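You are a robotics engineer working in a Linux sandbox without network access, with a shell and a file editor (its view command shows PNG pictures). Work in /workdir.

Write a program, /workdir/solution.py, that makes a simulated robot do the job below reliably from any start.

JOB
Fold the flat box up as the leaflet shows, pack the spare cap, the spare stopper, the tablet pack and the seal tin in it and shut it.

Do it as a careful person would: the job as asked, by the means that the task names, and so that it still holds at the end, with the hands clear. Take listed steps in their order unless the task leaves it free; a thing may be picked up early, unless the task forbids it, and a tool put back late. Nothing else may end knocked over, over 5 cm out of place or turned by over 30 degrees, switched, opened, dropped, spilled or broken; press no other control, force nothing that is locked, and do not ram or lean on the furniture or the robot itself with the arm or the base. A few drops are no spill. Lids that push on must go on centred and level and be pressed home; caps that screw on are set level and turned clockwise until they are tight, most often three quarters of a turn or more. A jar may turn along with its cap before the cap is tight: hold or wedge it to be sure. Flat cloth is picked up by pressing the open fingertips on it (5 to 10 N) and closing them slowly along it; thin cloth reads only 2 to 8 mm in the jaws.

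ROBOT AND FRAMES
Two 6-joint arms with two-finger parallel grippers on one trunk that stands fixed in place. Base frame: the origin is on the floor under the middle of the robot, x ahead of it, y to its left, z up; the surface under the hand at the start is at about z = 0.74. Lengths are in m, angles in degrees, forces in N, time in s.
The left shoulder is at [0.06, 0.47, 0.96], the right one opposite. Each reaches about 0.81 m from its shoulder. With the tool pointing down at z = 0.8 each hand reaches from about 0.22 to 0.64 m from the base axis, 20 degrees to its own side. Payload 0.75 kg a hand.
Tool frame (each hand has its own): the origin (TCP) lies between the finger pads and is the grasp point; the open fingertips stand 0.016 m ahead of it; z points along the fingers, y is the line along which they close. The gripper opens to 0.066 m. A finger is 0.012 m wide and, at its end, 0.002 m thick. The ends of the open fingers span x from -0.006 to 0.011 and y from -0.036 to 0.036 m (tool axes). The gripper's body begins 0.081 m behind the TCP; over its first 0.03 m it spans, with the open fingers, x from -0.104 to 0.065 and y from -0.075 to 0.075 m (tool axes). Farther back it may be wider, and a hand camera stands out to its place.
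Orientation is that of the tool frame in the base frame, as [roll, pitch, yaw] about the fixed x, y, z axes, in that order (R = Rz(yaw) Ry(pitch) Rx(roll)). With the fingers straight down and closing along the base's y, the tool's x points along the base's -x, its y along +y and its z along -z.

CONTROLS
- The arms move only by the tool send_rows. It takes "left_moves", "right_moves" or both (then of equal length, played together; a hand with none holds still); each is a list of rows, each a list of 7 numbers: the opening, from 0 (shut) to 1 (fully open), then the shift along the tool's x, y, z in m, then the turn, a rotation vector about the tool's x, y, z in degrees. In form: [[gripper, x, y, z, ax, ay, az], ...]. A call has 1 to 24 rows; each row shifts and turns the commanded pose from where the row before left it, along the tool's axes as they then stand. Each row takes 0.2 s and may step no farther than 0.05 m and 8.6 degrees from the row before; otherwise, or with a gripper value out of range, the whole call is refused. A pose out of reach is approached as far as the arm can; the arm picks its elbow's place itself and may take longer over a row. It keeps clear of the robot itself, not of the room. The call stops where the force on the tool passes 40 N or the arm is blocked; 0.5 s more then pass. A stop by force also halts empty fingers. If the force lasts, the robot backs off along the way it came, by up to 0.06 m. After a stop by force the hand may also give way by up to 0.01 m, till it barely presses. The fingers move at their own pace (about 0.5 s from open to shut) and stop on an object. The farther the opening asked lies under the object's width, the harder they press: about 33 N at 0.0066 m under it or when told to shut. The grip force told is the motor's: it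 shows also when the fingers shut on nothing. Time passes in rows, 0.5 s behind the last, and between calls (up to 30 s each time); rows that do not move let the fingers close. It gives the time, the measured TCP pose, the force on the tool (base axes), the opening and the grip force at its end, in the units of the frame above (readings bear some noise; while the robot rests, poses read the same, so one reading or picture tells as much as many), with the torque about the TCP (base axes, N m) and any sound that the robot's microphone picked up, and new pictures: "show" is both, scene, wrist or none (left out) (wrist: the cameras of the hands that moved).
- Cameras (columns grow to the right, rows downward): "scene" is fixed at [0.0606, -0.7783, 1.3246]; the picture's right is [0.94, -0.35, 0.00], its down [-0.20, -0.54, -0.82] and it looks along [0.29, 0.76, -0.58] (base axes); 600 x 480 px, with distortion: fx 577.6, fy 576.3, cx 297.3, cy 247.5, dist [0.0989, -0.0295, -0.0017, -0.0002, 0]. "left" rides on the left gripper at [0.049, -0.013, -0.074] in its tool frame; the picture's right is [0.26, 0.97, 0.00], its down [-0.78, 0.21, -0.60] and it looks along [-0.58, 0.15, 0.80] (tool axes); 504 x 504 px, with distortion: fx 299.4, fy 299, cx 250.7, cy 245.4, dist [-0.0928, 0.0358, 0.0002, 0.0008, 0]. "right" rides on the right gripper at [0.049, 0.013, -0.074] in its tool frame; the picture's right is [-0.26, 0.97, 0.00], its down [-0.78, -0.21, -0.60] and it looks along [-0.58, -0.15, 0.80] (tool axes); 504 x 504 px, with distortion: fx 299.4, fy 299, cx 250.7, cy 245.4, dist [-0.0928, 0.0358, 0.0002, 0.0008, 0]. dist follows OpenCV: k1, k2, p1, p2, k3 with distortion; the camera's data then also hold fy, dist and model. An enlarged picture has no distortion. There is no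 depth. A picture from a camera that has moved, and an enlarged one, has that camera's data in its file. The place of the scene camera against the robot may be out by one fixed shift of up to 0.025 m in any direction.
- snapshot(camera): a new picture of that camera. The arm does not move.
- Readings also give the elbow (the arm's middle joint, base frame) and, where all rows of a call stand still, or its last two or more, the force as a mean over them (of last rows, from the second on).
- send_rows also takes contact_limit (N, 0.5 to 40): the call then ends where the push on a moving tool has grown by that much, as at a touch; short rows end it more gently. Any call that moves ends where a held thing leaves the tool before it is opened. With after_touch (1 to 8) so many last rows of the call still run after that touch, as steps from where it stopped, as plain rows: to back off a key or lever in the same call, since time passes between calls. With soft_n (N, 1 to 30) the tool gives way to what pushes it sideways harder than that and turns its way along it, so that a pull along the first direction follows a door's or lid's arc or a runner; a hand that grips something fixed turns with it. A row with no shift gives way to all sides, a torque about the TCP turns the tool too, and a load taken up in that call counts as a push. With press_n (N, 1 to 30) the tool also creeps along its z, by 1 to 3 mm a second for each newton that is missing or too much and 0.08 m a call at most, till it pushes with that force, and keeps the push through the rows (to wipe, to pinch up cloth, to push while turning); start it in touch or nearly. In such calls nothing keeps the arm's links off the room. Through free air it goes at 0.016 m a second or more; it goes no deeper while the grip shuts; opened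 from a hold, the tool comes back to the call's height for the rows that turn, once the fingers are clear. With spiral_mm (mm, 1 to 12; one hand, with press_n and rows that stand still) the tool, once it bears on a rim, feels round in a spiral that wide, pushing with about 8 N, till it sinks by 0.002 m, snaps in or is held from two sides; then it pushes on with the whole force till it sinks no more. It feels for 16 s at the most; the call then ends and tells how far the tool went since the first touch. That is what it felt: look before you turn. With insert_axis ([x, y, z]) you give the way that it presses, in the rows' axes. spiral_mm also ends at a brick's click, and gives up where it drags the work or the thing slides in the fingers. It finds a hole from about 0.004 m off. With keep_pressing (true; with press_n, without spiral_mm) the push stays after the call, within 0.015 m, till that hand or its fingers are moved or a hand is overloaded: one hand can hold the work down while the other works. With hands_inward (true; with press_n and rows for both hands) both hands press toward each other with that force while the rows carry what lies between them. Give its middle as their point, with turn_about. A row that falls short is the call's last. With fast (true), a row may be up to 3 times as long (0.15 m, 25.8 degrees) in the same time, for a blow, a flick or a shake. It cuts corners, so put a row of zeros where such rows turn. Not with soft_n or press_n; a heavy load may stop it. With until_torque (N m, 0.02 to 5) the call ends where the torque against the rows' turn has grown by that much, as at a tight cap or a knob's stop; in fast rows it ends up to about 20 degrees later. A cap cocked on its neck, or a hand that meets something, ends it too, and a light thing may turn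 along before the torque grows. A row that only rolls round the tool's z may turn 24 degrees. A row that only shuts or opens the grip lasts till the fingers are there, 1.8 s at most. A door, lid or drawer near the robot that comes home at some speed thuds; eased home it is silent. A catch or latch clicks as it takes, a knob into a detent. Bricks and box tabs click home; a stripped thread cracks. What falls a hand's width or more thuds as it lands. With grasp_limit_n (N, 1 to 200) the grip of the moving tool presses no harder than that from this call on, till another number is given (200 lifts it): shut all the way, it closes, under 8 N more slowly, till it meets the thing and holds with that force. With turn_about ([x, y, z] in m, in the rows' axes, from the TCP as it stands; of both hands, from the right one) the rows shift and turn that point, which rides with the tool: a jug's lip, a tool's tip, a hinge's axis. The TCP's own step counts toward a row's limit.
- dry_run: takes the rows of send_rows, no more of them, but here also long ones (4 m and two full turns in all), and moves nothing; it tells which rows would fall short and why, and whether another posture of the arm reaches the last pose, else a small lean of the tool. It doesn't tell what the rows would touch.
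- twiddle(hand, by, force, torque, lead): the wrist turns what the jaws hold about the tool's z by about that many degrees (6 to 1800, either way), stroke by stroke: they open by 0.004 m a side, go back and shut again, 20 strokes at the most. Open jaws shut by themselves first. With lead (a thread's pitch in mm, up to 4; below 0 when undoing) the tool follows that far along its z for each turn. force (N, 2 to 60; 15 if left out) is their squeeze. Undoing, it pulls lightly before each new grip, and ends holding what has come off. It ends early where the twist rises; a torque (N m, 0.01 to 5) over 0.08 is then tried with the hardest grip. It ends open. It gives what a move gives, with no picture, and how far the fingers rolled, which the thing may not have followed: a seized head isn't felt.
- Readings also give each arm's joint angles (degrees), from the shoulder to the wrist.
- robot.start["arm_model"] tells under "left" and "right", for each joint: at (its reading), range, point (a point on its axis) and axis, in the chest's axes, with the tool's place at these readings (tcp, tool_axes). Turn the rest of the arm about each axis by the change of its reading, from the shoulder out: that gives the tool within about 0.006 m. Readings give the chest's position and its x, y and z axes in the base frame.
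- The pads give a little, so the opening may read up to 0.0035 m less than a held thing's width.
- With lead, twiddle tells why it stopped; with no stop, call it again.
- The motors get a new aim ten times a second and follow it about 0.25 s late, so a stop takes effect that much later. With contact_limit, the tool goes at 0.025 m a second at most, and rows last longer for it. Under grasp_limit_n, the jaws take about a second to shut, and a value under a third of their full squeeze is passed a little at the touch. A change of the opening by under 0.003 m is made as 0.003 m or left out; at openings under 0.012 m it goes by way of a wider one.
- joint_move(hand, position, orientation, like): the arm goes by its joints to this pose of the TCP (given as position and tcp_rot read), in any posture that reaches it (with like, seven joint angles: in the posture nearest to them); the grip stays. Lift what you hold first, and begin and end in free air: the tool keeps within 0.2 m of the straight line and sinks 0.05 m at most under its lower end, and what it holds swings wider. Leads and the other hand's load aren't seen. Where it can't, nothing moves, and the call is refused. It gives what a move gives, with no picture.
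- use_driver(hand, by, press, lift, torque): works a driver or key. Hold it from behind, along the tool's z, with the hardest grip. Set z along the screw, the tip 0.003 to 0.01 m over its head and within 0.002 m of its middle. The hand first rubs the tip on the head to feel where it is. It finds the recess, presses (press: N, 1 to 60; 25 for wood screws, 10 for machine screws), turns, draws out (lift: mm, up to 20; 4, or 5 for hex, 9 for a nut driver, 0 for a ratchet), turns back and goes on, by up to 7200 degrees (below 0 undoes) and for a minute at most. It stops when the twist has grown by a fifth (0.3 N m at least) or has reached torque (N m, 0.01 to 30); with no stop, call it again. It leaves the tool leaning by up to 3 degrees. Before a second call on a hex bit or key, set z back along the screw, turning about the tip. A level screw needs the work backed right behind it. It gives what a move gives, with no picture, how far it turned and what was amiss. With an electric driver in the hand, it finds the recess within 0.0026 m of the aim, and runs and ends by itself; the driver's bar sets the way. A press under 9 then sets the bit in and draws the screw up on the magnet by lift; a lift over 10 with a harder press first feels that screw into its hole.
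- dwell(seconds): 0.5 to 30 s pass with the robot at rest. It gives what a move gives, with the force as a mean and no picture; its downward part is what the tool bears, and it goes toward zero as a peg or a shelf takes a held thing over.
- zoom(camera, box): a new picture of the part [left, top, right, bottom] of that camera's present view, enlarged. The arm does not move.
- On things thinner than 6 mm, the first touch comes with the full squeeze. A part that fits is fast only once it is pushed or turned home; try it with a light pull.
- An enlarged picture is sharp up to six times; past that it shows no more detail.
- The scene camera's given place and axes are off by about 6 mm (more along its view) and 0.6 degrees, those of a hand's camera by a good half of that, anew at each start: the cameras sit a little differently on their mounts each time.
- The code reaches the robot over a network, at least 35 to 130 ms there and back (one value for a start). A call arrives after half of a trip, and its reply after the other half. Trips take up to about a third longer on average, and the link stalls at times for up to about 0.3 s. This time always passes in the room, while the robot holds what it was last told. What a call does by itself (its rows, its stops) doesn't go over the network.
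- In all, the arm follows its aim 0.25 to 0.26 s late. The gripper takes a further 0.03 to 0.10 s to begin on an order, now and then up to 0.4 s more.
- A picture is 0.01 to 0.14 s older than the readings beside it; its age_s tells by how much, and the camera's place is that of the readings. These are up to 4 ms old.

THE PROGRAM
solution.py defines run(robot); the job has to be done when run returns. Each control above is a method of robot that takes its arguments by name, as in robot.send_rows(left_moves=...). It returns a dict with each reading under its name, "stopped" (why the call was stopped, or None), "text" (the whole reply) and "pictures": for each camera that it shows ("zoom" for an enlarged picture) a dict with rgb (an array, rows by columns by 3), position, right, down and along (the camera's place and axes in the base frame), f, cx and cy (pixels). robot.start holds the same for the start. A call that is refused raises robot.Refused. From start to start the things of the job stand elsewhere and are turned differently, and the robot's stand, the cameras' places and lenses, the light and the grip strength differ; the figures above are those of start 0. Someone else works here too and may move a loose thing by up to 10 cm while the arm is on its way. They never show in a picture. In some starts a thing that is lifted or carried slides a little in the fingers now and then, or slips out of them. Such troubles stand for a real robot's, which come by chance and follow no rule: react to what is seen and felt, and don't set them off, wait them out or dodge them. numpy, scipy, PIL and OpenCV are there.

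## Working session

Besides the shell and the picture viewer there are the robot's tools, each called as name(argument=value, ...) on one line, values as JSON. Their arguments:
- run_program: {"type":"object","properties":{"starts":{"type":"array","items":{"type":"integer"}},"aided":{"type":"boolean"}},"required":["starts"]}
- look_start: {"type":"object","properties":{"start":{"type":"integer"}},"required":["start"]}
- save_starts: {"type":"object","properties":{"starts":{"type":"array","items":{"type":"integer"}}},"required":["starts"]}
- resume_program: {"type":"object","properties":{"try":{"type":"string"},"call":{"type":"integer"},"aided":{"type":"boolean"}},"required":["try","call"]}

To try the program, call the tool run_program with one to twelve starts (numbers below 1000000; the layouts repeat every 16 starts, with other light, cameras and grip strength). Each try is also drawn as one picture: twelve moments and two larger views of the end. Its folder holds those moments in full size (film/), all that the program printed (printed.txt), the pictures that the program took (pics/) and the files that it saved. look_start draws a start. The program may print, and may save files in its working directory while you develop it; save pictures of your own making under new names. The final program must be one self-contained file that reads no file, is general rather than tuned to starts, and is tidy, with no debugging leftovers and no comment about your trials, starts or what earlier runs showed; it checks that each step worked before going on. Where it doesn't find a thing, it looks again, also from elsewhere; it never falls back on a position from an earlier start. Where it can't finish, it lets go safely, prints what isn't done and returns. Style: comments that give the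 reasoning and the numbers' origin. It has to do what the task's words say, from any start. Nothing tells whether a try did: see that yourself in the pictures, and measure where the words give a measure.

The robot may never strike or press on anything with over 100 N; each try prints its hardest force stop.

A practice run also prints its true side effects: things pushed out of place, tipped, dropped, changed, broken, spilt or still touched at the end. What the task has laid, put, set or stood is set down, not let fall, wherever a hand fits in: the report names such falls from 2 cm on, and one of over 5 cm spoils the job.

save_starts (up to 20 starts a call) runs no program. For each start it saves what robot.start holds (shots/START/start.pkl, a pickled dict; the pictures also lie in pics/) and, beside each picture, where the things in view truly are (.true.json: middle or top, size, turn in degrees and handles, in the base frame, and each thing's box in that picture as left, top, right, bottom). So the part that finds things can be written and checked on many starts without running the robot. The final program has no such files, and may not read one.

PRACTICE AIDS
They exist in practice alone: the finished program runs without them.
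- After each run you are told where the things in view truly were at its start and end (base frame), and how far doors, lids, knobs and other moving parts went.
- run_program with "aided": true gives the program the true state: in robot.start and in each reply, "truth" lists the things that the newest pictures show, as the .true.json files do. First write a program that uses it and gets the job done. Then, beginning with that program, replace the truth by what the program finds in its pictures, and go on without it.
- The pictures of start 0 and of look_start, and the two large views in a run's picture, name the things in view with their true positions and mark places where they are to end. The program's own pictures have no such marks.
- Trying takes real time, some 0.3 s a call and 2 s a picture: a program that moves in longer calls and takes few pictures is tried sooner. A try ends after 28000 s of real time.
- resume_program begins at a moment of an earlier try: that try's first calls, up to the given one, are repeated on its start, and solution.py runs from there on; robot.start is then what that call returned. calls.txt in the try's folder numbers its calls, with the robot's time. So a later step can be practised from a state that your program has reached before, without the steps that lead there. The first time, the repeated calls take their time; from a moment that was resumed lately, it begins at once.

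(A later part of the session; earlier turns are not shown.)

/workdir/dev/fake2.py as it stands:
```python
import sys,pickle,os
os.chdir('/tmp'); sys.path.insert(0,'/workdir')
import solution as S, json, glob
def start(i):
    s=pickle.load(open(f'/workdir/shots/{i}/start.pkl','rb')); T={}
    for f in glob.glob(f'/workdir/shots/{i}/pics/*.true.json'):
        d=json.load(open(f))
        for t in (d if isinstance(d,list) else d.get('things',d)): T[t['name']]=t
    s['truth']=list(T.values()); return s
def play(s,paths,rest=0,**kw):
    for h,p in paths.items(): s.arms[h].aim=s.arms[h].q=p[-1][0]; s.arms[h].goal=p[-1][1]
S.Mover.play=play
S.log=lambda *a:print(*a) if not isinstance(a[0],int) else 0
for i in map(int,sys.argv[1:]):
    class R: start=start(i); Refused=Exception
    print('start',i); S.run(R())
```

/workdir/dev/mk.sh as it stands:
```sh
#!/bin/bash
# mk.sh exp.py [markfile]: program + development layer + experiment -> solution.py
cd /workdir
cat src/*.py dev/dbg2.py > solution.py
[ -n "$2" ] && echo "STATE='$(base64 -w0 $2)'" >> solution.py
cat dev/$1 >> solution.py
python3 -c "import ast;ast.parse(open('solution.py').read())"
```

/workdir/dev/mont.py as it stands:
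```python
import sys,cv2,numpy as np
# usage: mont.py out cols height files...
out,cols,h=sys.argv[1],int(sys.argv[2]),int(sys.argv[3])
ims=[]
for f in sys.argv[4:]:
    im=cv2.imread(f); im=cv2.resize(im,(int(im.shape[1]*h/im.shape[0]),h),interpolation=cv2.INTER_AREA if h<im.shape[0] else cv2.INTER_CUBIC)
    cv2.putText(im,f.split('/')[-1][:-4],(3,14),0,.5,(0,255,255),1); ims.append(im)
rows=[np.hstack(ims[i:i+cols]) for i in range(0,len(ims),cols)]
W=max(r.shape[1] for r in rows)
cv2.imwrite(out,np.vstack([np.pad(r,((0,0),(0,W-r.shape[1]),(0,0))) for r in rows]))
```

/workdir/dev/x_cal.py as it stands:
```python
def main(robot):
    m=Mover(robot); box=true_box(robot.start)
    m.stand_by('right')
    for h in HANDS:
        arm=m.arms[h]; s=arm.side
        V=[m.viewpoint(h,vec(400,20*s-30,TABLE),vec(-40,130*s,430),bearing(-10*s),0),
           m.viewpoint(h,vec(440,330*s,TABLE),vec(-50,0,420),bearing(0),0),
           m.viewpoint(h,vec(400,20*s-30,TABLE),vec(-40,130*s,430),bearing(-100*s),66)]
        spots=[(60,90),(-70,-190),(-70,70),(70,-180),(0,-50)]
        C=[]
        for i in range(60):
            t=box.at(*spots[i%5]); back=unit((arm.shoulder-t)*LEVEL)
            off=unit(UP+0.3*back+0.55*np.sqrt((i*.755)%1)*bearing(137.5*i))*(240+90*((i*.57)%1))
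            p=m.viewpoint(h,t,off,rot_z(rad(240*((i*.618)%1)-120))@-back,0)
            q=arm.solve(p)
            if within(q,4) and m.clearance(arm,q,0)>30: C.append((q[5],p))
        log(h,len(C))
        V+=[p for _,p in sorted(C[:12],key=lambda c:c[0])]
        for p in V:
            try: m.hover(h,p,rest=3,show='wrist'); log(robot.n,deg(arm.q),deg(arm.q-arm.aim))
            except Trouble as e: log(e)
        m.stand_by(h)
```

run_program(starts=[0,1,3,7,9,10,11,13], aided=true)

```text
start 0: the program ran to its end; ended at 108 s after 35 calls; force stops 0; side effects: none; picture: runs/049_start0/film.png
truly, at the start (base frame, m): flat box middle [0.297, 0.01, 0.741], turned 176.0 degrees; spare cap middle [0.323, 0.334, 0.752], turned 43.0 degrees; flat box inside top [0.297, 0.009, 0.743], turned 176.0 degrees; spare stopper middle [0.47, 0.203, 0.753], turned -141.0 degrees; tablet pack middle [0.313, -0.411, 0.75], turned -31.0 degrees; seal tin middle [0.435, -0.381, 0.749], turned 35.0 degrees; flat box lid middle [0.285, -0.176, 0.741], turned to 0.0 degrees (shut 90.0, open 0.0); flat box back wall middle [0.291, -0.085, 0.741], turned to -0.0 degrees (shut 90.0, open 0.0); flat box left lid wing middle [0.388, -0.185, 0.741], turned to 0.0 degrees (shut 90.0, open 0.0); flat box front wall middle [0.304, 0.106, 0.741], turned to -0.0 degrees (shut 90.0, open 0.0); flat box left back ear middle [0.404, -0.092, 0.741], turned to 0.0 degrees (shut 90.0, open 0.0); flat box wall top middle [0.305, 0.131, 0.741], turned to -0.0 degrees (shut 90.0, open 0.0); flat box inner wall middle [0.307, 0.155, 0.741], turned to 0.0 degrees (shut 90.0, open 0.0); flat box left front ear middle [0.416, 0.1, 0.741], turned to -0.0 degrees (shut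 90.0, open 0.0); flat box lid flap middle [0.279, -0.262, 0.741], turned to 0.0 degrees (shut 90.0, open 0.0); flat box left side middle [0.41, 0.003, 0.741], turned to 0.0 degrees (shut 90.0, open 0.0)
truly, at the end (base frame, m): flat box middle [0.297, 0.01, 0.741], turned 176.0 degrees; spare cap middle [0.323, 0.334, 0.752], turned 43.0 degrees; flat box inside top [0.297, 0.009, 0.743], turned 176.0 degrees; spare stopper middle [0.47, 0.203, 0.753], turned -141.0 degrees; tablet pack middle [0.313, -0.411, 0.75], turned -31.0 degrees; seal tin middle [0.435, -0.381, 0.749], turned 35.0 degrees; flat box lid flap middle [0.279, -0.262, 0.741], turned to 0.0 degrees (shut 90.0, open 0.0); flat box lid middle [0.285, -0.176, 0.741], turned to 0.0 degrees (shut 90.0, open 0.0); flat box left lid wing middle [0.388, -0.185, 0.741], turned to 0.0 degrees (shut 90.0, open 0.0); flat box inner wall middle [0.307, 0.155, 0.741], turned to 0.0 degrees (shut 90.0, open 0.0); flat box wall top middle [0.305, 0.131, 0.741], turned to -0.0 degrees (shut 90.0, open 0.0); flat box front wall middle [0.304, 0.106, 0.741], turned to -0.0 degrees (shut 90.0, open 0.0); flat box right front ear middle [0.191, 0.115, 0.741], turned to -0.0 degrees (shut 90.0, open 0.0); flat box back wall middle [0.291, -0.085, 0.741], turned to -0.0 degrees (shut 90.0, open 0.0); flat box left front ear middle [0.416, 0.1, 0.741], turned to -0.0 degrees (shut 90.0, open 0.0); flat box left back ear middle [0.404, -0.092, 0.741], turned to 0.0 degrees (shut 90.0, open 0.0)
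truly, parts that move: flat box lid turns from 90 (shut) to 0 (open) degrees: 0 at the start, 0 to 0 on the way, 0 at the end; flat box back wall turns from 90 (shut) to 0 (open) degrees: -0 at the start, -0 to -0 on the way, -0 at the end; flat box left lid wing turns from 90 (shut) to 0 (open) degrees: 0 at the start, 0 to 0 on the way, 0 at the end; flat box front wall turns from 90 (shut) to 0 (open) degrees: -0 at the start, -0 to -0 on the way, -0 at the end; flat box left back ear turns from 90 (shut) to 0 (open) degrees: 0 at the start, 0 to 0 on the way, 0 at the end; flat box wall top turns from 90 (shut) to 0 (open) degrees: -0 at the start, -0 to -0 on the way, -0 at the end; flat box inner wall turns from 90 (shut) to 0 (open) degrees: 0 at the start, 0 to 0 on the way, 0 at the end; flat box left front ear turns from 90 (shut) to 0 (open) degrees: -0 at the start, -0 to -0 on the way, -0 at the end

start 1: the program ran to its end; ended at 104 s after 34 calls; force stops 0; side effects: none; picture: runs/049_start1/film.png
truly, at the start (base frame, m): flat box middle [0.41, 0.183, 0.741], turned 176.0 degrees; spare cap middle [0.572, 0.425, 0.752], turned 29.0 degrees; flat box inside top [0.409, 0.182, 0.743], turned 176.0 degrees; spare stopper middle [0.286, 0.437, 0.753], turned -102.0 degrees; tablet pack middle [0.328, -0.292, 0.75], turned 127.0 degrees; seal tin middle [0.43, -0.199, 0.749], turned -83.0 degrees; flat box inner wall middle [0.421, 0.328, 0.741], turned to 0.0 degrees (shut 90.0, open 0.0); flat box wall top middle [0.419, 0.304, 0.741], turned to -0.0 degrees (shut 90.0, open 0.0); flat box front wall middle [0.417, 0.279, 0.741], turned to -0.0 degrees (shut 90.0, open 0.0); flat box right front ear middle [0.305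, 0.29, 0.741], turned to -0.0 degrees (shut 90.0, open 0.0); flat box lid middle [0.395, -0.002, 0.741], turned to 0.0 degrees (shut 90.0, open 0.0); flat box lid flap middle [0.388, -0.088, 0.741], turned to 0.0 degrees (shut 90.0, open 0.0); flat box right lid wing middle [0.292, 0.003, 0.741], turned to 0.0 degrees (shut 90.0, open 0.0); flat box left front ear middle [0.53, 0.272, 0.741], turned to -0.0 degrees (shut 90.0, open 0.0); flat box back wall middle [0.402, 0.088, 0.741], turned to -0.0 degrees (shut 90.0, open 0.0); flat box left lid wing middle [0.498, -0.013, 0.741], turned to 0.0 degrees (shut 90.0, open 0.0)
truly, at the end (base frame, m): flat box middle [0.41, 0.183, 0.741], turned 176.0 degrees; spare cap middle [0.572, 0.425, 0.752], turned 29.0 degrees; flat box inside top [0.409, 0.182, 0.743], turned 176.0 degrees; tablet pack middle [0.328, -0.292, 0.75], turned 127.0 degrees; seal tin middle [0.43, -0.199, 0.749], turned -83.0 degrees; flat box right front ear middle [0.305, 0.29, 0.741], turned to -0.0 degrees (shut 90.0, open 0.0); flat box inner wall middle [0.421, 0.328, 0.741], turned to 0.0 degrees (shut 90.0, open 0.0); flat box wall top middle [0.419, 0.304, 0.741], turned to -0.0 degrees (shut 90.0, open 0.0); flat box front wall middle [0.417, 0.279, 0.741], turned to -0.0 degrees (shut 90.0, open 0.0); flat box right side middle [0.297, 0.192, 0.741], turned to 0.0 degrees (shut 90.0, open 0.0); flat box left front ear middle [0.53, 0.272, 0.741], turned to -0.0 degrees (shut 90.0, open 0.0); flat box right back ear middle [0.29, 0.097, 0.741], turned to 0.0 degrees (shut 90.0, open 0.0); flat box left side middle [0.522, 0.174, 0.741], turned to 0.0 degrees (shut 90.0, open 0.0); flat box lid flap middle [0.388, -0.088, 0.741],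 turned to 0.0 degrees (shut 90.0, open 0.0); flat box back wall middle [0.402, 0.088, 0.741], turned to -0.0 degrees (shut 90.0, open 0.0); flat box left back ear middle [0.515, 0.08, 0.741], turned to 0.0 degrees (shut 90.0, open 0.0)
truly, parts that move: flat box inner wall turns from 90 (shut) to 0 (open) degrees: 0 at the start, 0 to 0 on the way, 0 at the end; flat box wall top turns from 90 (shut) to 0 (open) degrees: -0 at the start, -0 to -0 on the way, -0 at the end; flat box front wall turns from 90 (shut) to 0 (open) degrees: -0 at the start, -0 to -0 on the way, -0 at the end; flat box right front ear turns from 90 (shut) to 0 (open) degrees: -0 at the start, -0 to -0 on the way, -0 at the end; flat box lid turns from 90 (shut) to 0 (open) degrees: 0 at the start, 0 to 0 on the way, 0 at the end; flat box lid flap turns from 90 (shut) to 0 (open) degrees: 0 at the start, 0 to 0 on the way, 0 at the end; flat box right lid wing turns from 90 (shut) to 0 (open) degrees: 0 at the start, 0 to 0 on the way, 0 at the end; flat box left front ear turns from 90 (shut) to 0 (open) degrees: -0 at the start, -0 to -0 on the way, -0 at the end

start 3: the program ran to its end; ended at 102 s after 34 calls; force stops 0; side effects: none; picture: runs/049_start3/film.png
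truly, at the start (base frame, m): flat box middle [0.422, -0.094, 0.741], turned 165.0 degrees; spare cap middle [0.324, 0.174, 0.752], turned -91.0 degrees; flat box inside top [0.421, -0.095, 0.743], turned 165.0 degrees; spare stopper middle [0.487, 0.231, 0.753], turned -48.0 degrees; tablet pack middle [0.417, -0.468, 0.75], turned -54.0 degrees; seal tin middle [0.646, -0.362, 0.749], turned -36.0 degrees; flat box lid middle [0.374, -0.274, 0.741], turned to -0.0 degrees (shut 90.0, open 0.0); flat box lid flap middle [0.352, -0.357, 0.741], turned to 0.0 degrees (shut 90.0, open 0.0); flat box right lid wing middle [0.274, -0.25, 0.741], turned to 0.0 degrees (shut 90.0, open 0.0); flat box back wall middle [0.397, -0.186, 0.741], turned to -0.0 degrees (shut 90.0, open 0.0); flat box left lid wing middle [0.473, -0.303, 0.741], turned to 0.0 degrees (shut 90.0, open 0.0); flat box right back ear middle [0.288, -0.157, 0.741], turned to 0.0 degrees (shut 90.0, open 0.0); flat box right front ear middle [0.337, 0.03, 0.741], turned to -0.0 degrees (shut 90.0, open 0.0); flat box left back ear middle [0.507, -0.214, 0.741], turned to 0.0 degrees (shut 90.0, open 0.0); flat box inner wall middle [0.459, 0.047, 0.741], turned to 0.0 degrees (shut 90.0, open 0.0); flat box wall top middle [0.453, 0.023, 0.741], turned to -0.0 degrees (shut 90.0, open 0.0)
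truly, at the end (base frame, m): flat box middle [0.422, -0.094, 0.741], turned 165.0 degrees; spare cap middle [0.324, 0.174, 0.752], turned -91.0 degrees; flat box inside top [0.421, -0.095, 0.743], turned 165.0 degrees; spare stopper middle [0.487, 0.231, 0.753], turned -48.0 degrees; tablet pack middle [0.417, -0.468, 0.75], turned -54.0 degrees; seal tin middle [0.646, -0.362, 0.749], turned -36.0 degrees; flat box lid flap middle [0.352, -0.357, 0.741], turned to 0.0 degrees (shut 90.0, open 0.0); flat box lid middle [0.374, -0.274, 0.741], turned to -0.0 degrees (shut 90.0, open 0.0); flat box right lid wing middle [0.274, -0.25, 0.741], turned to 0.0 degrees (shut 90.0, open 0.0); flat box left lid wing middle [0.473, -0.303, 0.741], turned to 0.0 degrees (shut 90.0, open 0.0); flat box back wall middle [0.397, -0.186, 0.741], turned to -0.0 degrees (shut 90.0, open 0.0); flat box right back ear middle [0.288, -0.157, 0.741], turned to 0.0 degrees (shut 90.0, open 0.0); flat box left back ear middle [0.507, -0.214, 0.741], turned to 0.0 degrees (shut 90.0, open 0.0); flat box right side middle [0.312, -0.065, 0.741], turned to 0.0 degrees (shut 90.0, open 0.0); flat box left side middle [0.531, -0.122, 0.741], turned to 0.0 degrees (shut 90.0, open 0.0); flat box right front ear middle [0.337, 0.03, 0.741], turned to -0.0 degrees (shut 90.0, open 0.0)
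truly, parts that move: flat box lid turns from 90 (shut) to 0 (open) degrees: -0 at the start, -0 to -0 on the way, -0 at the end; flat box lid flap turns from 90 (shut) to 0 (open) degrees: 0 at the start, 0 to 0 on the way, 0 at the end; flat box right lid wing turns from 90 (shut) to 0 (open) degrees: 0 at the start, 0 to 0 on the way, 0 at the end; flat box back wall turns from 90 (shut) to 0 (open) degrees: -0 at the start, -0 to -0 on the way, -0 at the end; flat box left lid wing turns from 90 (shut) to 0 (open) degrees: 0 at the start, 0 to 0 on the way, 0 at the end; flat box right back ear turns from 90 (shut) to 0 (open) degrees: 0 at the start, 0 to 0 on the way, 0 at the end; flat box right front ear turns from 90 (shut) to 0 (open) degrees: -0 at the start, -0 to -0 on the way, -0 at the end; flat box left back ear turns from 90 (shut) to 0 (open) degrees: 0 at the start, 0 to 0 on the way, 0 at the end

start 7: the program ran to its end; ended at 108 s after 35 calls; force stops 0; side effects: none; picture: runs/049_start7/film.png
truly, at the start (base frame, m): flat box middle [0.262, 0.054, 0.741], turned -142.0 degrees; spare cap middle [0.294, 0.502, 0.752], turned -33.0 degrees; flat box inside top [0.263, 0.052, 0.743], turned -142.0 degrees; spare stopper middle [0.512, 0.422, 0.753], turned -165.0 degrees; tablet pack middle [0.311, -0.273, 0.75], turned 162.0 degrees; seal tin middle [0.468, -0.297, 0.749], turned -6.0 degrees; flat box back wall middle [0.321, -0.022, 0.741], turned to -0.0 degrees (shut 90.0, open 0.0); flat box right back ear middle [0.232, -0.091, 0.741], turned to 0.0 degrees (shut 90.0, open 0.0); flat box lid middle [0.377, -0.093, 0.741], turned to 0.0 degrees (shut 90.0, open 0.0); flat box right lid wing middle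 [0.297, -0.159, 0.741], turned to 0.0 degrees (shut 90.0, open 0.0); flat box right side middle [0.173, -0.016, 0.741], turned to 0.0 degrees (shut 90.0, open 0.0); flat box left back ear middle [0.409, 0.049, 0.741], turned to 0.0 degrees (shut 90.0, open 0.0); flat box left front ear middle [0.29, 0.2, 0.741], turned to -0.0 degrees (shut 90.0, open 0.0); flat box left lid wing middle [0.46, -0.031, 0.741], turned to 0.0 degrees (shut 90.0, open 0.0); flat box left side middle [0.351, 0.124, 0.741], turned to 0.0 degrees (shut 90.0, open 0.0); flat box lid flap middle [0.43, -0.16, 0.741], turned to 0.0 degrees (shut 90.0, open 0.0)
truly, at the end (base frame, m): flat box middle [0.262, 0.054, 0.741], turned -142.0 degrees; spare cap middle [0.294, 0.502, 0.752], turned -33.0 degrees; flat box inside top [0.263, 0.052, 0.743], turned -142.0 degrees; spare stopper middle [0.512, 0.422, 0.753], turned -165.0 degrees; tablet pack middle [0.311, -0.273, 0.75], turned 162.0 degrees; seal tin middle [0.468, -0.297, 0.749], turned -6.0 degrees; flat box left front ear middle [0.29, 0.2, 0.741], turned to -0.0 degrees (shut 90.0, open 0.0); flat box right lid wing middle [0.297, -0.159, 0.741], turned to 0.0 degrees (shut 90.0, open 0.0); flat box lid flap middle [0.43, -0.16, 0.741], turned to 0.0 degrees (shut 90.0, open 0.0); flat box inner wall middle [0.172, 0.168, 0.741], turned to 0.0 degrees (shut 90.0, open 0.0); flat box left side middle [0.351, 0.124, 0.741], turned to 0.0 degrees (shut 90.0, open 0.0); flat box wall top middle [0.187, 0.149, 0.741], turned to -0.0 degrees (shut 90.0, open 0.0); flat box front wall middle [0.202, 0.129, 0.741], turned to -0.0 degrees (shut 90.0, open 0.0); flat box lid middle [0.377, -0.093, 0.741], turned to 0.0 degrees (shut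 90.0, open 0.0); flat box right back ear middle [0.232, -0.091, 0.741], turned to 0.0 degrees (shut 90.0, open 0.0); flat box left back ear middle [0.409, 0.049, 0.741], turned to 0.0 degrees (shut 90.0, open 0.0)
truly, parts that move: flat box back wall turns from 90 (shut) to 0 (open) degrees: -0 at the start, -0 to -0 on the way, -0 at the end; flat box right back ear turns from 90 (shut) to 0 (open) degrees: 0 at the start, 0 to 0 on the way, 0 at the end; flat box lid turns from 90 (shut) to 0 (open) degrees: 0 at the start, 0 to 0 on the way, 0 at the end; flat box right lid wing turns from 90 (shut) to 0 (open) degrees: 0 at the start, 0 to 0 on the way, 0 at the end; flat box right side turns from 90 (shut) to 0 (open) degrees: 0 at the start, 0 to 0 on the way, 0 at the end; flat box left back ear turns from 90 (shut) to 0 (open) degrees: 0 at the start, 0 to 0 on the way, 0 at the end; flat box left front ear turns from 90 (shut) to 0 (open) degrees: -0 at the start, -0 to -0 on the way, -0 at the end; flat box left lid wing turns from 90 (shut) to 0 (open) degrees: 0 at the start, 0 to 0 on the way, 0 at the end

start 9: the program ran to its end; ended at 98 s after 34 calls; force stops 0; side effects: none; picture: runs/049_start9/film.png
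truly, at the start (base frame, m): flat box middle [0.377, 0.015, 0.741], turned 146.0 degrees; spare cap middle [0.48, 0.215, 0.752], turned -104.0 degrees; flat box inside top [0.376, 0.014, 0.743], turned 146.0 degrees; spare stopper middle [0.323, 0.345, 0.753], turned -115.0 degrees; tablet pack middle [0.417, -0.319, 0.75], turned 32.0 degrees; seal tin middle [0.44, -0.419, 0.749], turned 129.0 degrees; flat box right front ear middle [0.338, 0.159, 0.741], turned to -0.0 degrees (shut 90.0, open 0.0); flat box wall top middle [0.444, 0.115, 0.741], turned to -0.0 degrees (shut 90.0, open 0.0); flat box inner wall middle [0.458, 0.136, 0.741], turned to 0.0 degrees (shut 90.0, open 0.0); flat box front wall middle [0.43, 0.095, 0.741], turned to -0.0 degrees (shut 90.0, open 0.0); flat box lid middle [0.273, -0.14, 0.741], turned to 0.0 degrees (shut 90.0, open 0.0); flat box right side middle [0.283, 0.078, 0.741], turned to 0.0 degrees (shut 90.0, open 0.0); flat box left lid wing middle [0.357, -0.199, 0.741], turned to 0.0 degrees (shut 90.0, open 0.0); flat box back wall middle [0.323, -0.064, 0.741], turned to -0.0 degrees (shut 90.0, open 0.0); flat box left back ear middle [0.418, -0.127, 0.741], turned to 0.0 degrees (shut 90.0, open 0.0); flat box lid flap middle [0.225, -0.211, 0.741], turned to 0.0 degrees (shut 90.0, open 0.0)
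truly, at the end (base frame, m): flat box middle [0.377, 0.015, 0.741], turned 146.0 degrees; spare cap middle [0.48, 0.215, 0.752], turned -104.0 degrees; flat box inside top [0.376, 0.014, 0.743], turned 146.0 degrees; spare stopper middle [0.323, 0.345, 0.753], turned -115.0 degrees; tablet pack middle [0.417, -0.319, 0.75], turned 32.0 degrees; seal tin middle [0.44, -0.419, 0.749], turned 129.0 degrees; flat box left lid wing middle [0.357, -0.199, 0.741], turned to 0.0 degrees (shut 90.0, open 0.0); flat box lid flap middle [0.225, -0.211, 0.741], turned to 0.0 degrees (shut 90.0, open 0.0); flat box right front ear middle [0.338, 0.159, 0.741], turned to -0.0 degrees (shut 90.0, open 0.0); flat box lid middle [0.273, -0.14, 0.741], turned to 0.0 degrees (shut 90.0, open 0.0); flat box left back ear middle [0.418, -0.127, 0.741], turned to 0.0 degrees (shut 90.0, open 0.0); flat box inner wall middle [0.458, 0.136, 0.741], turned to 0.0 degrees (shut 90.0, open 0.0); flat box wall top middle [0.444, 0.115, 0.741], turned to -0.0 degrees (shut 90.0, open 0.0); flat box right side middle [0.283, 0.078, 0.741], turned to 0.0 degrees (shut 90.0, open 0.0); flat box front wall middle [0.43, 0.095, 0.741], turned to -0.0 degrees (shut 90.0, open 0.0); flat box back wall middle [0.323, -0.064, 0.741], turned to -0.0 degrees (shut 90.0, open 0.0)
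truly, parts that move: flat box right front ear turns from 90 (shut) to 0 (open) degrees: -0 at the start, -0 to -0 on the way, -0 at the end; flat box wall top turns from 90 (shut) to 0 (open) degrees: -0 at the start, -0 to -0 on the way, -0 at the end; flat box inner wall turns from 90 (shut) to 0 (open) degrees: 0 at the start, 0 to 0 on the way, 0 at the end; flat box front wall turns from 90 (shut) to 0 (open) degrees: -0 at the start, -0 to -0 on the way, -0 at the end; flat box lid turns from 90 (shut) to 0 (open) degrees: 0 at the start, 0 to 0 on the way, 0 at the end; flat box right side turns from 90 (shut) to 0 (open) degrees: 0 at the start, 0 to 0 on the way, 0 at the end; flat box left lid wing turns from 90 (shut) to 0 (open) degrees: 0 at the start, 0 to 0 on the way, 0 at the end; flat box back wall turns from 90 (shut) to 0 (open) degrees: -0 at the start, -0 to -0 on the way, -0 at the end

start 10: the program ran to its end; ended at 97 s after 35 calls; force stops 0; side effects: none; picture: runs/049_start10/film.png
truly, at the start (base frame, m): flat box middle [0.482, 0.003, 0.741], turned 179.0 degrees; spare cap middle [0.469, 0.332, 0.752], turned -46.0 degrees; flat box inside top [0.482, 0.002, 0.743], turned 179.0 degrees; spare stopper middle [0.555, 0.281, 0.753], turned -69.0 degrees; tablet pack middle [0.461, -0.352, 0.75], turned -155.0 degrees; seal tin middle [0.664, -0.297, 0.749], turned -140.0 degrees; flat box right front ear middle [0.371, 0.104, 0.741], turned to -0.0 degrees (shut 90.0, open 0.0); flat box right side middle [0.369, 0.006, 0.741], turned to 0.0 degrees (shut 90.0, open 0.0); flat box right lid wing middle [0.375, -0.183, 0.741], turned to 0.0 degrees (shut 90.0, open 0.0); flat box right back ear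 middle [0.367, -0.089, 0.741], turned to 0.0 degrees (shut 90.0, open 0.0); flat box front wall middle [0.484, 0.099, 0.741], turned to -0.0 degrees (shut 90.0, open 0.0); flat box wall top middle [0.485, 0.124, 0.741], turned to -0.0 degrees (shut 90.0, open 0.0); flat box inner wall middle [0.485, 0.148, 0.741], turned to 0.0 degrees (shut 90.0, open 0.0); flat box lid middle [0.478, -0.183, 0.741], turned to 0.0 degrees (shut 90.0, open 0.0); flat box back wall middle [0.48, -0.092, 0.741], turned to -0.0 degrees (shut 90.0, open 0.0); flat box lid flap middle [0.476, -0.269, 0.741], turned to 0.0 degrees (shut 90.0, open 0.0)
truly, at the end (base frame, m): flat box middle [0.482, 0.003, 0.741], turned 179.0 degrees; spare cap middle [0.469, 0.332, 0.752], turned -46.0 degrees; flat box inside top [0.482, 0.002, 0.743], turned 179.0 degrees; spare stopper middle [0.555, 0.281, 0.753], turned -69.0 degrees; tablet pack middle [0.461, -0.352, 0.75], turned -155.0 degrees; seal tin middle [0.664, -0.297, 0.749], turned -140.0 degrees; flat box right lid wing middle [0.375, -0.183, 0.741], turned to 0.0 degrees (shut 90.0, open 0.0); flat box lid flap middle [0.476, -0.269, 0.741], turned to 0.0 degrees (shut 90.0, open 0.0); flat box lid middle [0.478, -0.183, 0.741], turned to 0.0 degrees (shut 90.0, open 0.0); flat box right back ear middle [0.367, -0.089, 0.741], turned to 0.0 degrees (shut 90.0, open 0.0); flat box inner wall middle [0.485, 0.148, 0.741], turned to 0.0 degrees (shut 90.0, open 0.0); flat box wall top middle [0.485, 0.124, 0.741], turned to -0.0 degrees (shut 90.0, open 0.0); flat box back wall middle [0.48, -0.092, 0.741], turned to -0.0 degrees (shut 90.0, open 0.0); flat box front wall middle [0.484, 0.099, 0.741], turned to -0.0 degrees (shut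 90.0, open 0.0); flat box left lid wing middle [0.581, -0.188, 0.741], turned to 0.0 degrees (shut 90.0, open 0.0); flat box right side middle [0.369, 0.006, 0.741], turned to 0.0 degrees (shut 90.0, open 0.0)
truly, parts that move: flat box right front ear turns from 90 (shut) to 0 (open) degrees: -0 at the start, -0 to -0 on the way, -0 at the end; flat box right side turns from 90 (shut) to 0 (open) degrees: 0 at the start, 0 to 0 on the way, 0 at the end; flat box right lid wing turns from 90 (shut) to 0 (open) degrees: 0 at the start, 0 to 0 on the way, 0 at the end; flat box right back ear turns from 90 (shut) to 0 (open) degrees: 0 at the start, 0 to 0 on the way, 0 at the end; flat box front wall turns from 90 (shut) to 0 (open) degrees: -0 at the start, -0 to -0 on the way, -0 at the end; flat box wall top turns from 90 (shut) to 0 (open) degrees: -0 at the start, -0 to -0 on the way, -0 at the end; flat box inner wall turns from 90 (shut) to 0 (open) degrees: 0 at the start, 0 to 0 on the way, 0 at the end; flat box lid turns from 90 (shut) to 0 (open) degrees: 0 at the start, 0 to 0 on the way, 0 at the end

start 11: the program ran to its end; ended at 105 s after 35 calls; force stops 0; side effects: none; picture: runs/049_start11/film.png
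truly, at the start (base frame, m): flat box middle [0.335, -0.06, 0.741], turned 144.0 degrees; spare cap middle [0.437, 0.304, 0.752], turned -21.0 degrees; flat box inside top [0.334, -0.061, 0.743], turned 144.0 degrees; spare stopper middle [0.473, 0.177, 0.753], turned 8.0 degrees; tablet pack middle [0.52, -0.399, 0.75], turned 26.0 degrees; seal tin middle [0.303, -0.39, 0.749], turned -85.0 degrees; flat box left back ear middle [0.37, -0.203, 0.741], turned to 0.0 degrees (shut 90.0, open 0.0); flat box left side middle [0.426, -0.127, 0.741], turned to 0.0 degrees (shut 90.0, open 0.0); flat box left lid wing middle [0.307, -0.274, 0.741], turned to 0.0 degrees (shut 90.0, open 0.0); flat box back wall middle [0.278, -0.137, 0.741], turned to -0.0 degrees (shut 90.0, open 0.0); flat box lid middle [0.225, -0.21, 0.741], turned to -0.0 degrees (shut 90.0, open 0.0); flat box left front ear middle [0.484, -0.048, 0.741], turned to -0.0 degrees (shut 90.0, open 0.0); flat box right front ear middle [0.301, 0.086, 0.741], turned to -0.0 degrees (shut 90.0, open 0.0); flat box right side middle [0.243, 0.007, 0.741], turned to 0.0 degrees (shut 90.0, open 0.0); flat box front wall middle [0.391, 0.017, 0.741], turned to -0.0 degrees (shut 90.0, open 0.0); flat box lid flap middle [0.174, -0.28, 0.741], turned to 0.0 degrees (shut 90.0, open 0.0)
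truly, at the end (base frame, m): flat box middle [0.335, -0.06, 0.741], turned 144.0 degrees; spare cap middle [0.437, 0.304, 0.752], turned -21.0 degrees; spare stopper middle [0.473, 0.177, 0.753], turned 8.0 degrees; tablet pack middle [0.52, -0.399, 0.75], turned 26.0 degrees; seal tin middle [0.303, -0.39, 0.749], turned -85.0 degrees; flat box left lid wing middle [0.307, -0.274, 0.741], turned to 0.0 degrees (shut 90.0, open 0.0); flat box lid flap middle [0.174, -0.28, 0.741], turned to 0.0 degrees (shut 90.0, open 0.0); flat box left back ear middle [0.37, -0.203, 0.741], turned to 0.0 degrees (shut 90.0, open 0.0); flat box lid middle [0.225, -0.21, 0.741], turned to -0.0 degrees (shut 90.0, open 0.0); flat box back wall middle [0.278, -0.137, 0.741], turned to -0.0 degrees (shut 90.0, open 0.0); flat box left side middle [0.426, -0.127, 0.741], turned to 0.0 degrees (shut 90.0, open 0.0); flat box right lid wing middle [0.14, -0.152, 0.741], turned to 0.0 degrees (shut 90.0, open 0.0); flat box right front ear middle [0.301, 0.086, 0.741], turned to -0.0 degrees (shut 90.0, open 0.0); flat box right back ear middle [0.187, -0.07, 0.741], turned to 0.0 degrees (shut 90.0, open 0.0); flat box inner wall middle [0.42, 0.057, 0.741], turned to 0.0 degrees (shut 90.0, open 0.0); flat box wall top middle [0.406, 0.037, 0.741], turned to -0.0 degrees (shut 90.0, open 0.0)
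truly, parts that move: flat box left back ear turns from 90 (shut) to 0 (open) degrees: 0 at the start, 0 to 0 on the way, 0 at the end; flat box left side turns from 90 (shut) to 0 (open) degrees: 0 at the start, 0 to 0 on the way, 0 at the end; flat box left lid wing turns from 90 (shut) to 0 (open) degrees: 0 at the start, 0 to 0 on the way, 0 at the end; flat box back wall turns from 90 (shut) to 0 (open) degrees: -0 at the start, -0 to -0 on the way, -0 at the end; flat box lid turns from 90 (shut) to 0 (open) degrees: -0 at the start, -0 to -0 on the way, -0 at the end; flat box left front ear turns from 90 (shut) to 0 (open) degrees: -0 at the start, -0 to -0 on the way, -0 at the end; flat box right front ear turns from 90 (shut) to 0 (open) degrees: -0 at the start, -0 to -0 on the way, -0 at the end; flat box right side turns from 90 (shut) to 0 (open) degrees: 0 at the start, 0 to 0 on the way, 0 at the end

start 13: the program ran to its end; ended at 101 s after 34 calls; force stops 0; side effects: none; picture: runs/049_start13/film.png
truly, at the start (base frame, m): flat box middle [0.341, 0.115, 0.741], turned -168.0 degrees; spare cap middle [0.33, 0.317, 0.752], turned -31.0 degrees; flat box inside top [0.342, 0.113, 0.743], turned -168.0 degrees; spare stopper middle [0.517, 0.333, 0.753], turned 110.0 degrees; tablet pack middle [0.292, -0.293, 0.75], turned 172.0 degrees; seal tin middle [0.445, -0.245, 0.749], turned -119.0 degrees; flat box right lid wing middle [0.278, -0.091, 0.741], turned to 0.0 degrees (shut 90.0, open 0.0); flat box right back ear middle [0.25, -0.001, 0.741], turned to 0.0 degrees (shut 90.0, open 0.0); flat box lid middle [0.379, -0.068, 0.741], turned to 0.0 degrees (shut 90.0, open 0.0); flat box back wall middle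 [0.361, 0.021, 0.741], turned to -0.0 degrees (shut 90.0, open 0.0); flat box lid flap middle [0.396, -0.152, 0.741], turned to 0.0 degrees (shut 90.0, open 0.0); flat box left front ear middle [0.432, 0.233, 0.741], turned to -0.0 degrees (shut 90.0, open 0.0); flat box right side middle [0.23, 0.092, 0.741], turned to 0.0 degrees (shut 90.0, open 0.0); flat box inner wall middle [0.312, 0.257, 0.741], turned to 0.0 degrees (shut 90.0, open 0.0); flat box left lid wing middle [0.481, -0.049, 0.741], turned to 0.0 degrees (shut 90.0, open 0.0); flat box wall top middle [0.317, 0.233, 0.741], turned to -0.0 degrees (shut 90.0, open 0.0)
truly, at the end (base frame, m): flat box middle [0.341, 0.115, 0.741], turned -168.0 degrees; spare cap middle [0.33, 0.317, 0.752], turned -31.0 degrees; flat box inside top [0.342, 0.113, 0.743], turned -168.0 degrees; tablet pack middle [0.292, -0.293, 0.75], turned 172.0 degrees; seal tin middle [0.445, -0.245, 0.749], turned -119.0 degrees; flat box inner wall middle [0.312, 0.257, 0.741], turned to 0.0 degrees (shut 90.0, open 0.0); flat box wall top middle [0.317, 0.233, 0.741], turned to -0.0 degrees (shut 90.0, open 0.0); flat box front wall middle [0.322, 0.209, 0.741], turned to -0.0 degrees (shut 90.0, open 0.0); flat box left front ear middle [0.432, 0.233, 0.741], turned to -0.0 degrees (shut 90.0, open 0.0); flat box lid flap middle [0.396, -0.152, 0.741], turned to 0.0 degrees (shut 90.0, open 0.0); flat box left side middle [0.452, 0.138, 0.741], turned to 0.0 degrees (shut 90.0, open 0.0); flat box right lid wing middle [0.278, -0.091, 0.741], turned to 0.0 degrees (shut 90.0, open 0.0); flat box right side middle [0.23, 0.092, 0.741], turned to 0.0 degrees (shut 90.0, open 0.0); flat box lid middle [0.379, -0.068, 0.741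], turned to 0.0 degrees (shut 90.0, open 0.0); flat box back wall middle [0.361, 0.021, 0.741], turned to -0.0 degrees (shut 90.0, open 0.0); flat box left lid wing middle [0.481, -0.049, 0.741], turned to 0.0 degrees (shut 90.0, open 0.0)
truly, parts that move: flat box right lid wing turns from 90 (shut) to 0 (open) degrees: 0 at the start, 0 to 0 on the way, 0 at the end; flat box right back ear turns from 90 (shut) to 0 (open) degrees: 0 at the start, 0 to 0 on the way, 0 at the end; flat box lid turns from 90 (shut) to 0 (open) degrees: 0 at the start, 0 to 0 on the way, 0 at the end; flat box back wall turns from 90 (shut) to 0 (open) degrees: -0 at the start, -0 to -0 on the way, -0 at the end; flat box lid flap turns from 90 (shut) to 0 (open) degrees: 0 at the start, 0 to 0 on the way, 0 at the end; flat box left front ear turns from 90 (shut) to 0 (open) degrees: -0 at the start, -0 to -0 on the way, -0 at the end; flat box right side turns from 90 (shut) to 0 (open) degrees: 0 at the start, 0 to 0 on the way, 0 at the end; flat box inner wall turns from 90 (shut) to 0 (open) degrees: 0 at the start, 0 to 0 on the way, 0 at the end
```

```bash
cd /workdir && tail -4 runs/049_start0/log.txt && python3 dev/mont.py /tmp/m.png 8 215 $(ls runs/049_start0/pics/*.png | grep -v 000_ | head -32)
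```

```text
31 [67.3 12.2 95.6  9.9 54.8 25.1] [-0.2 -0.1 -0.2 -0.1  0.4 -0.6]
32 [39.3 34.  77.3 43.6 64.6 34.7] [-0.  -0.1  0.1  0.1 -0.2 -0.6]
33 [35.7 46.4 54.3 44.9 82.1 65.8] [-0.   0.1 -0.3 -0.3  0.1 -0.3]
34 [54.8 34.7 77.8 22.3 46.9 99.8] [ 0.1  0.2 -0.1  0.5  0.1 -0.2]
```

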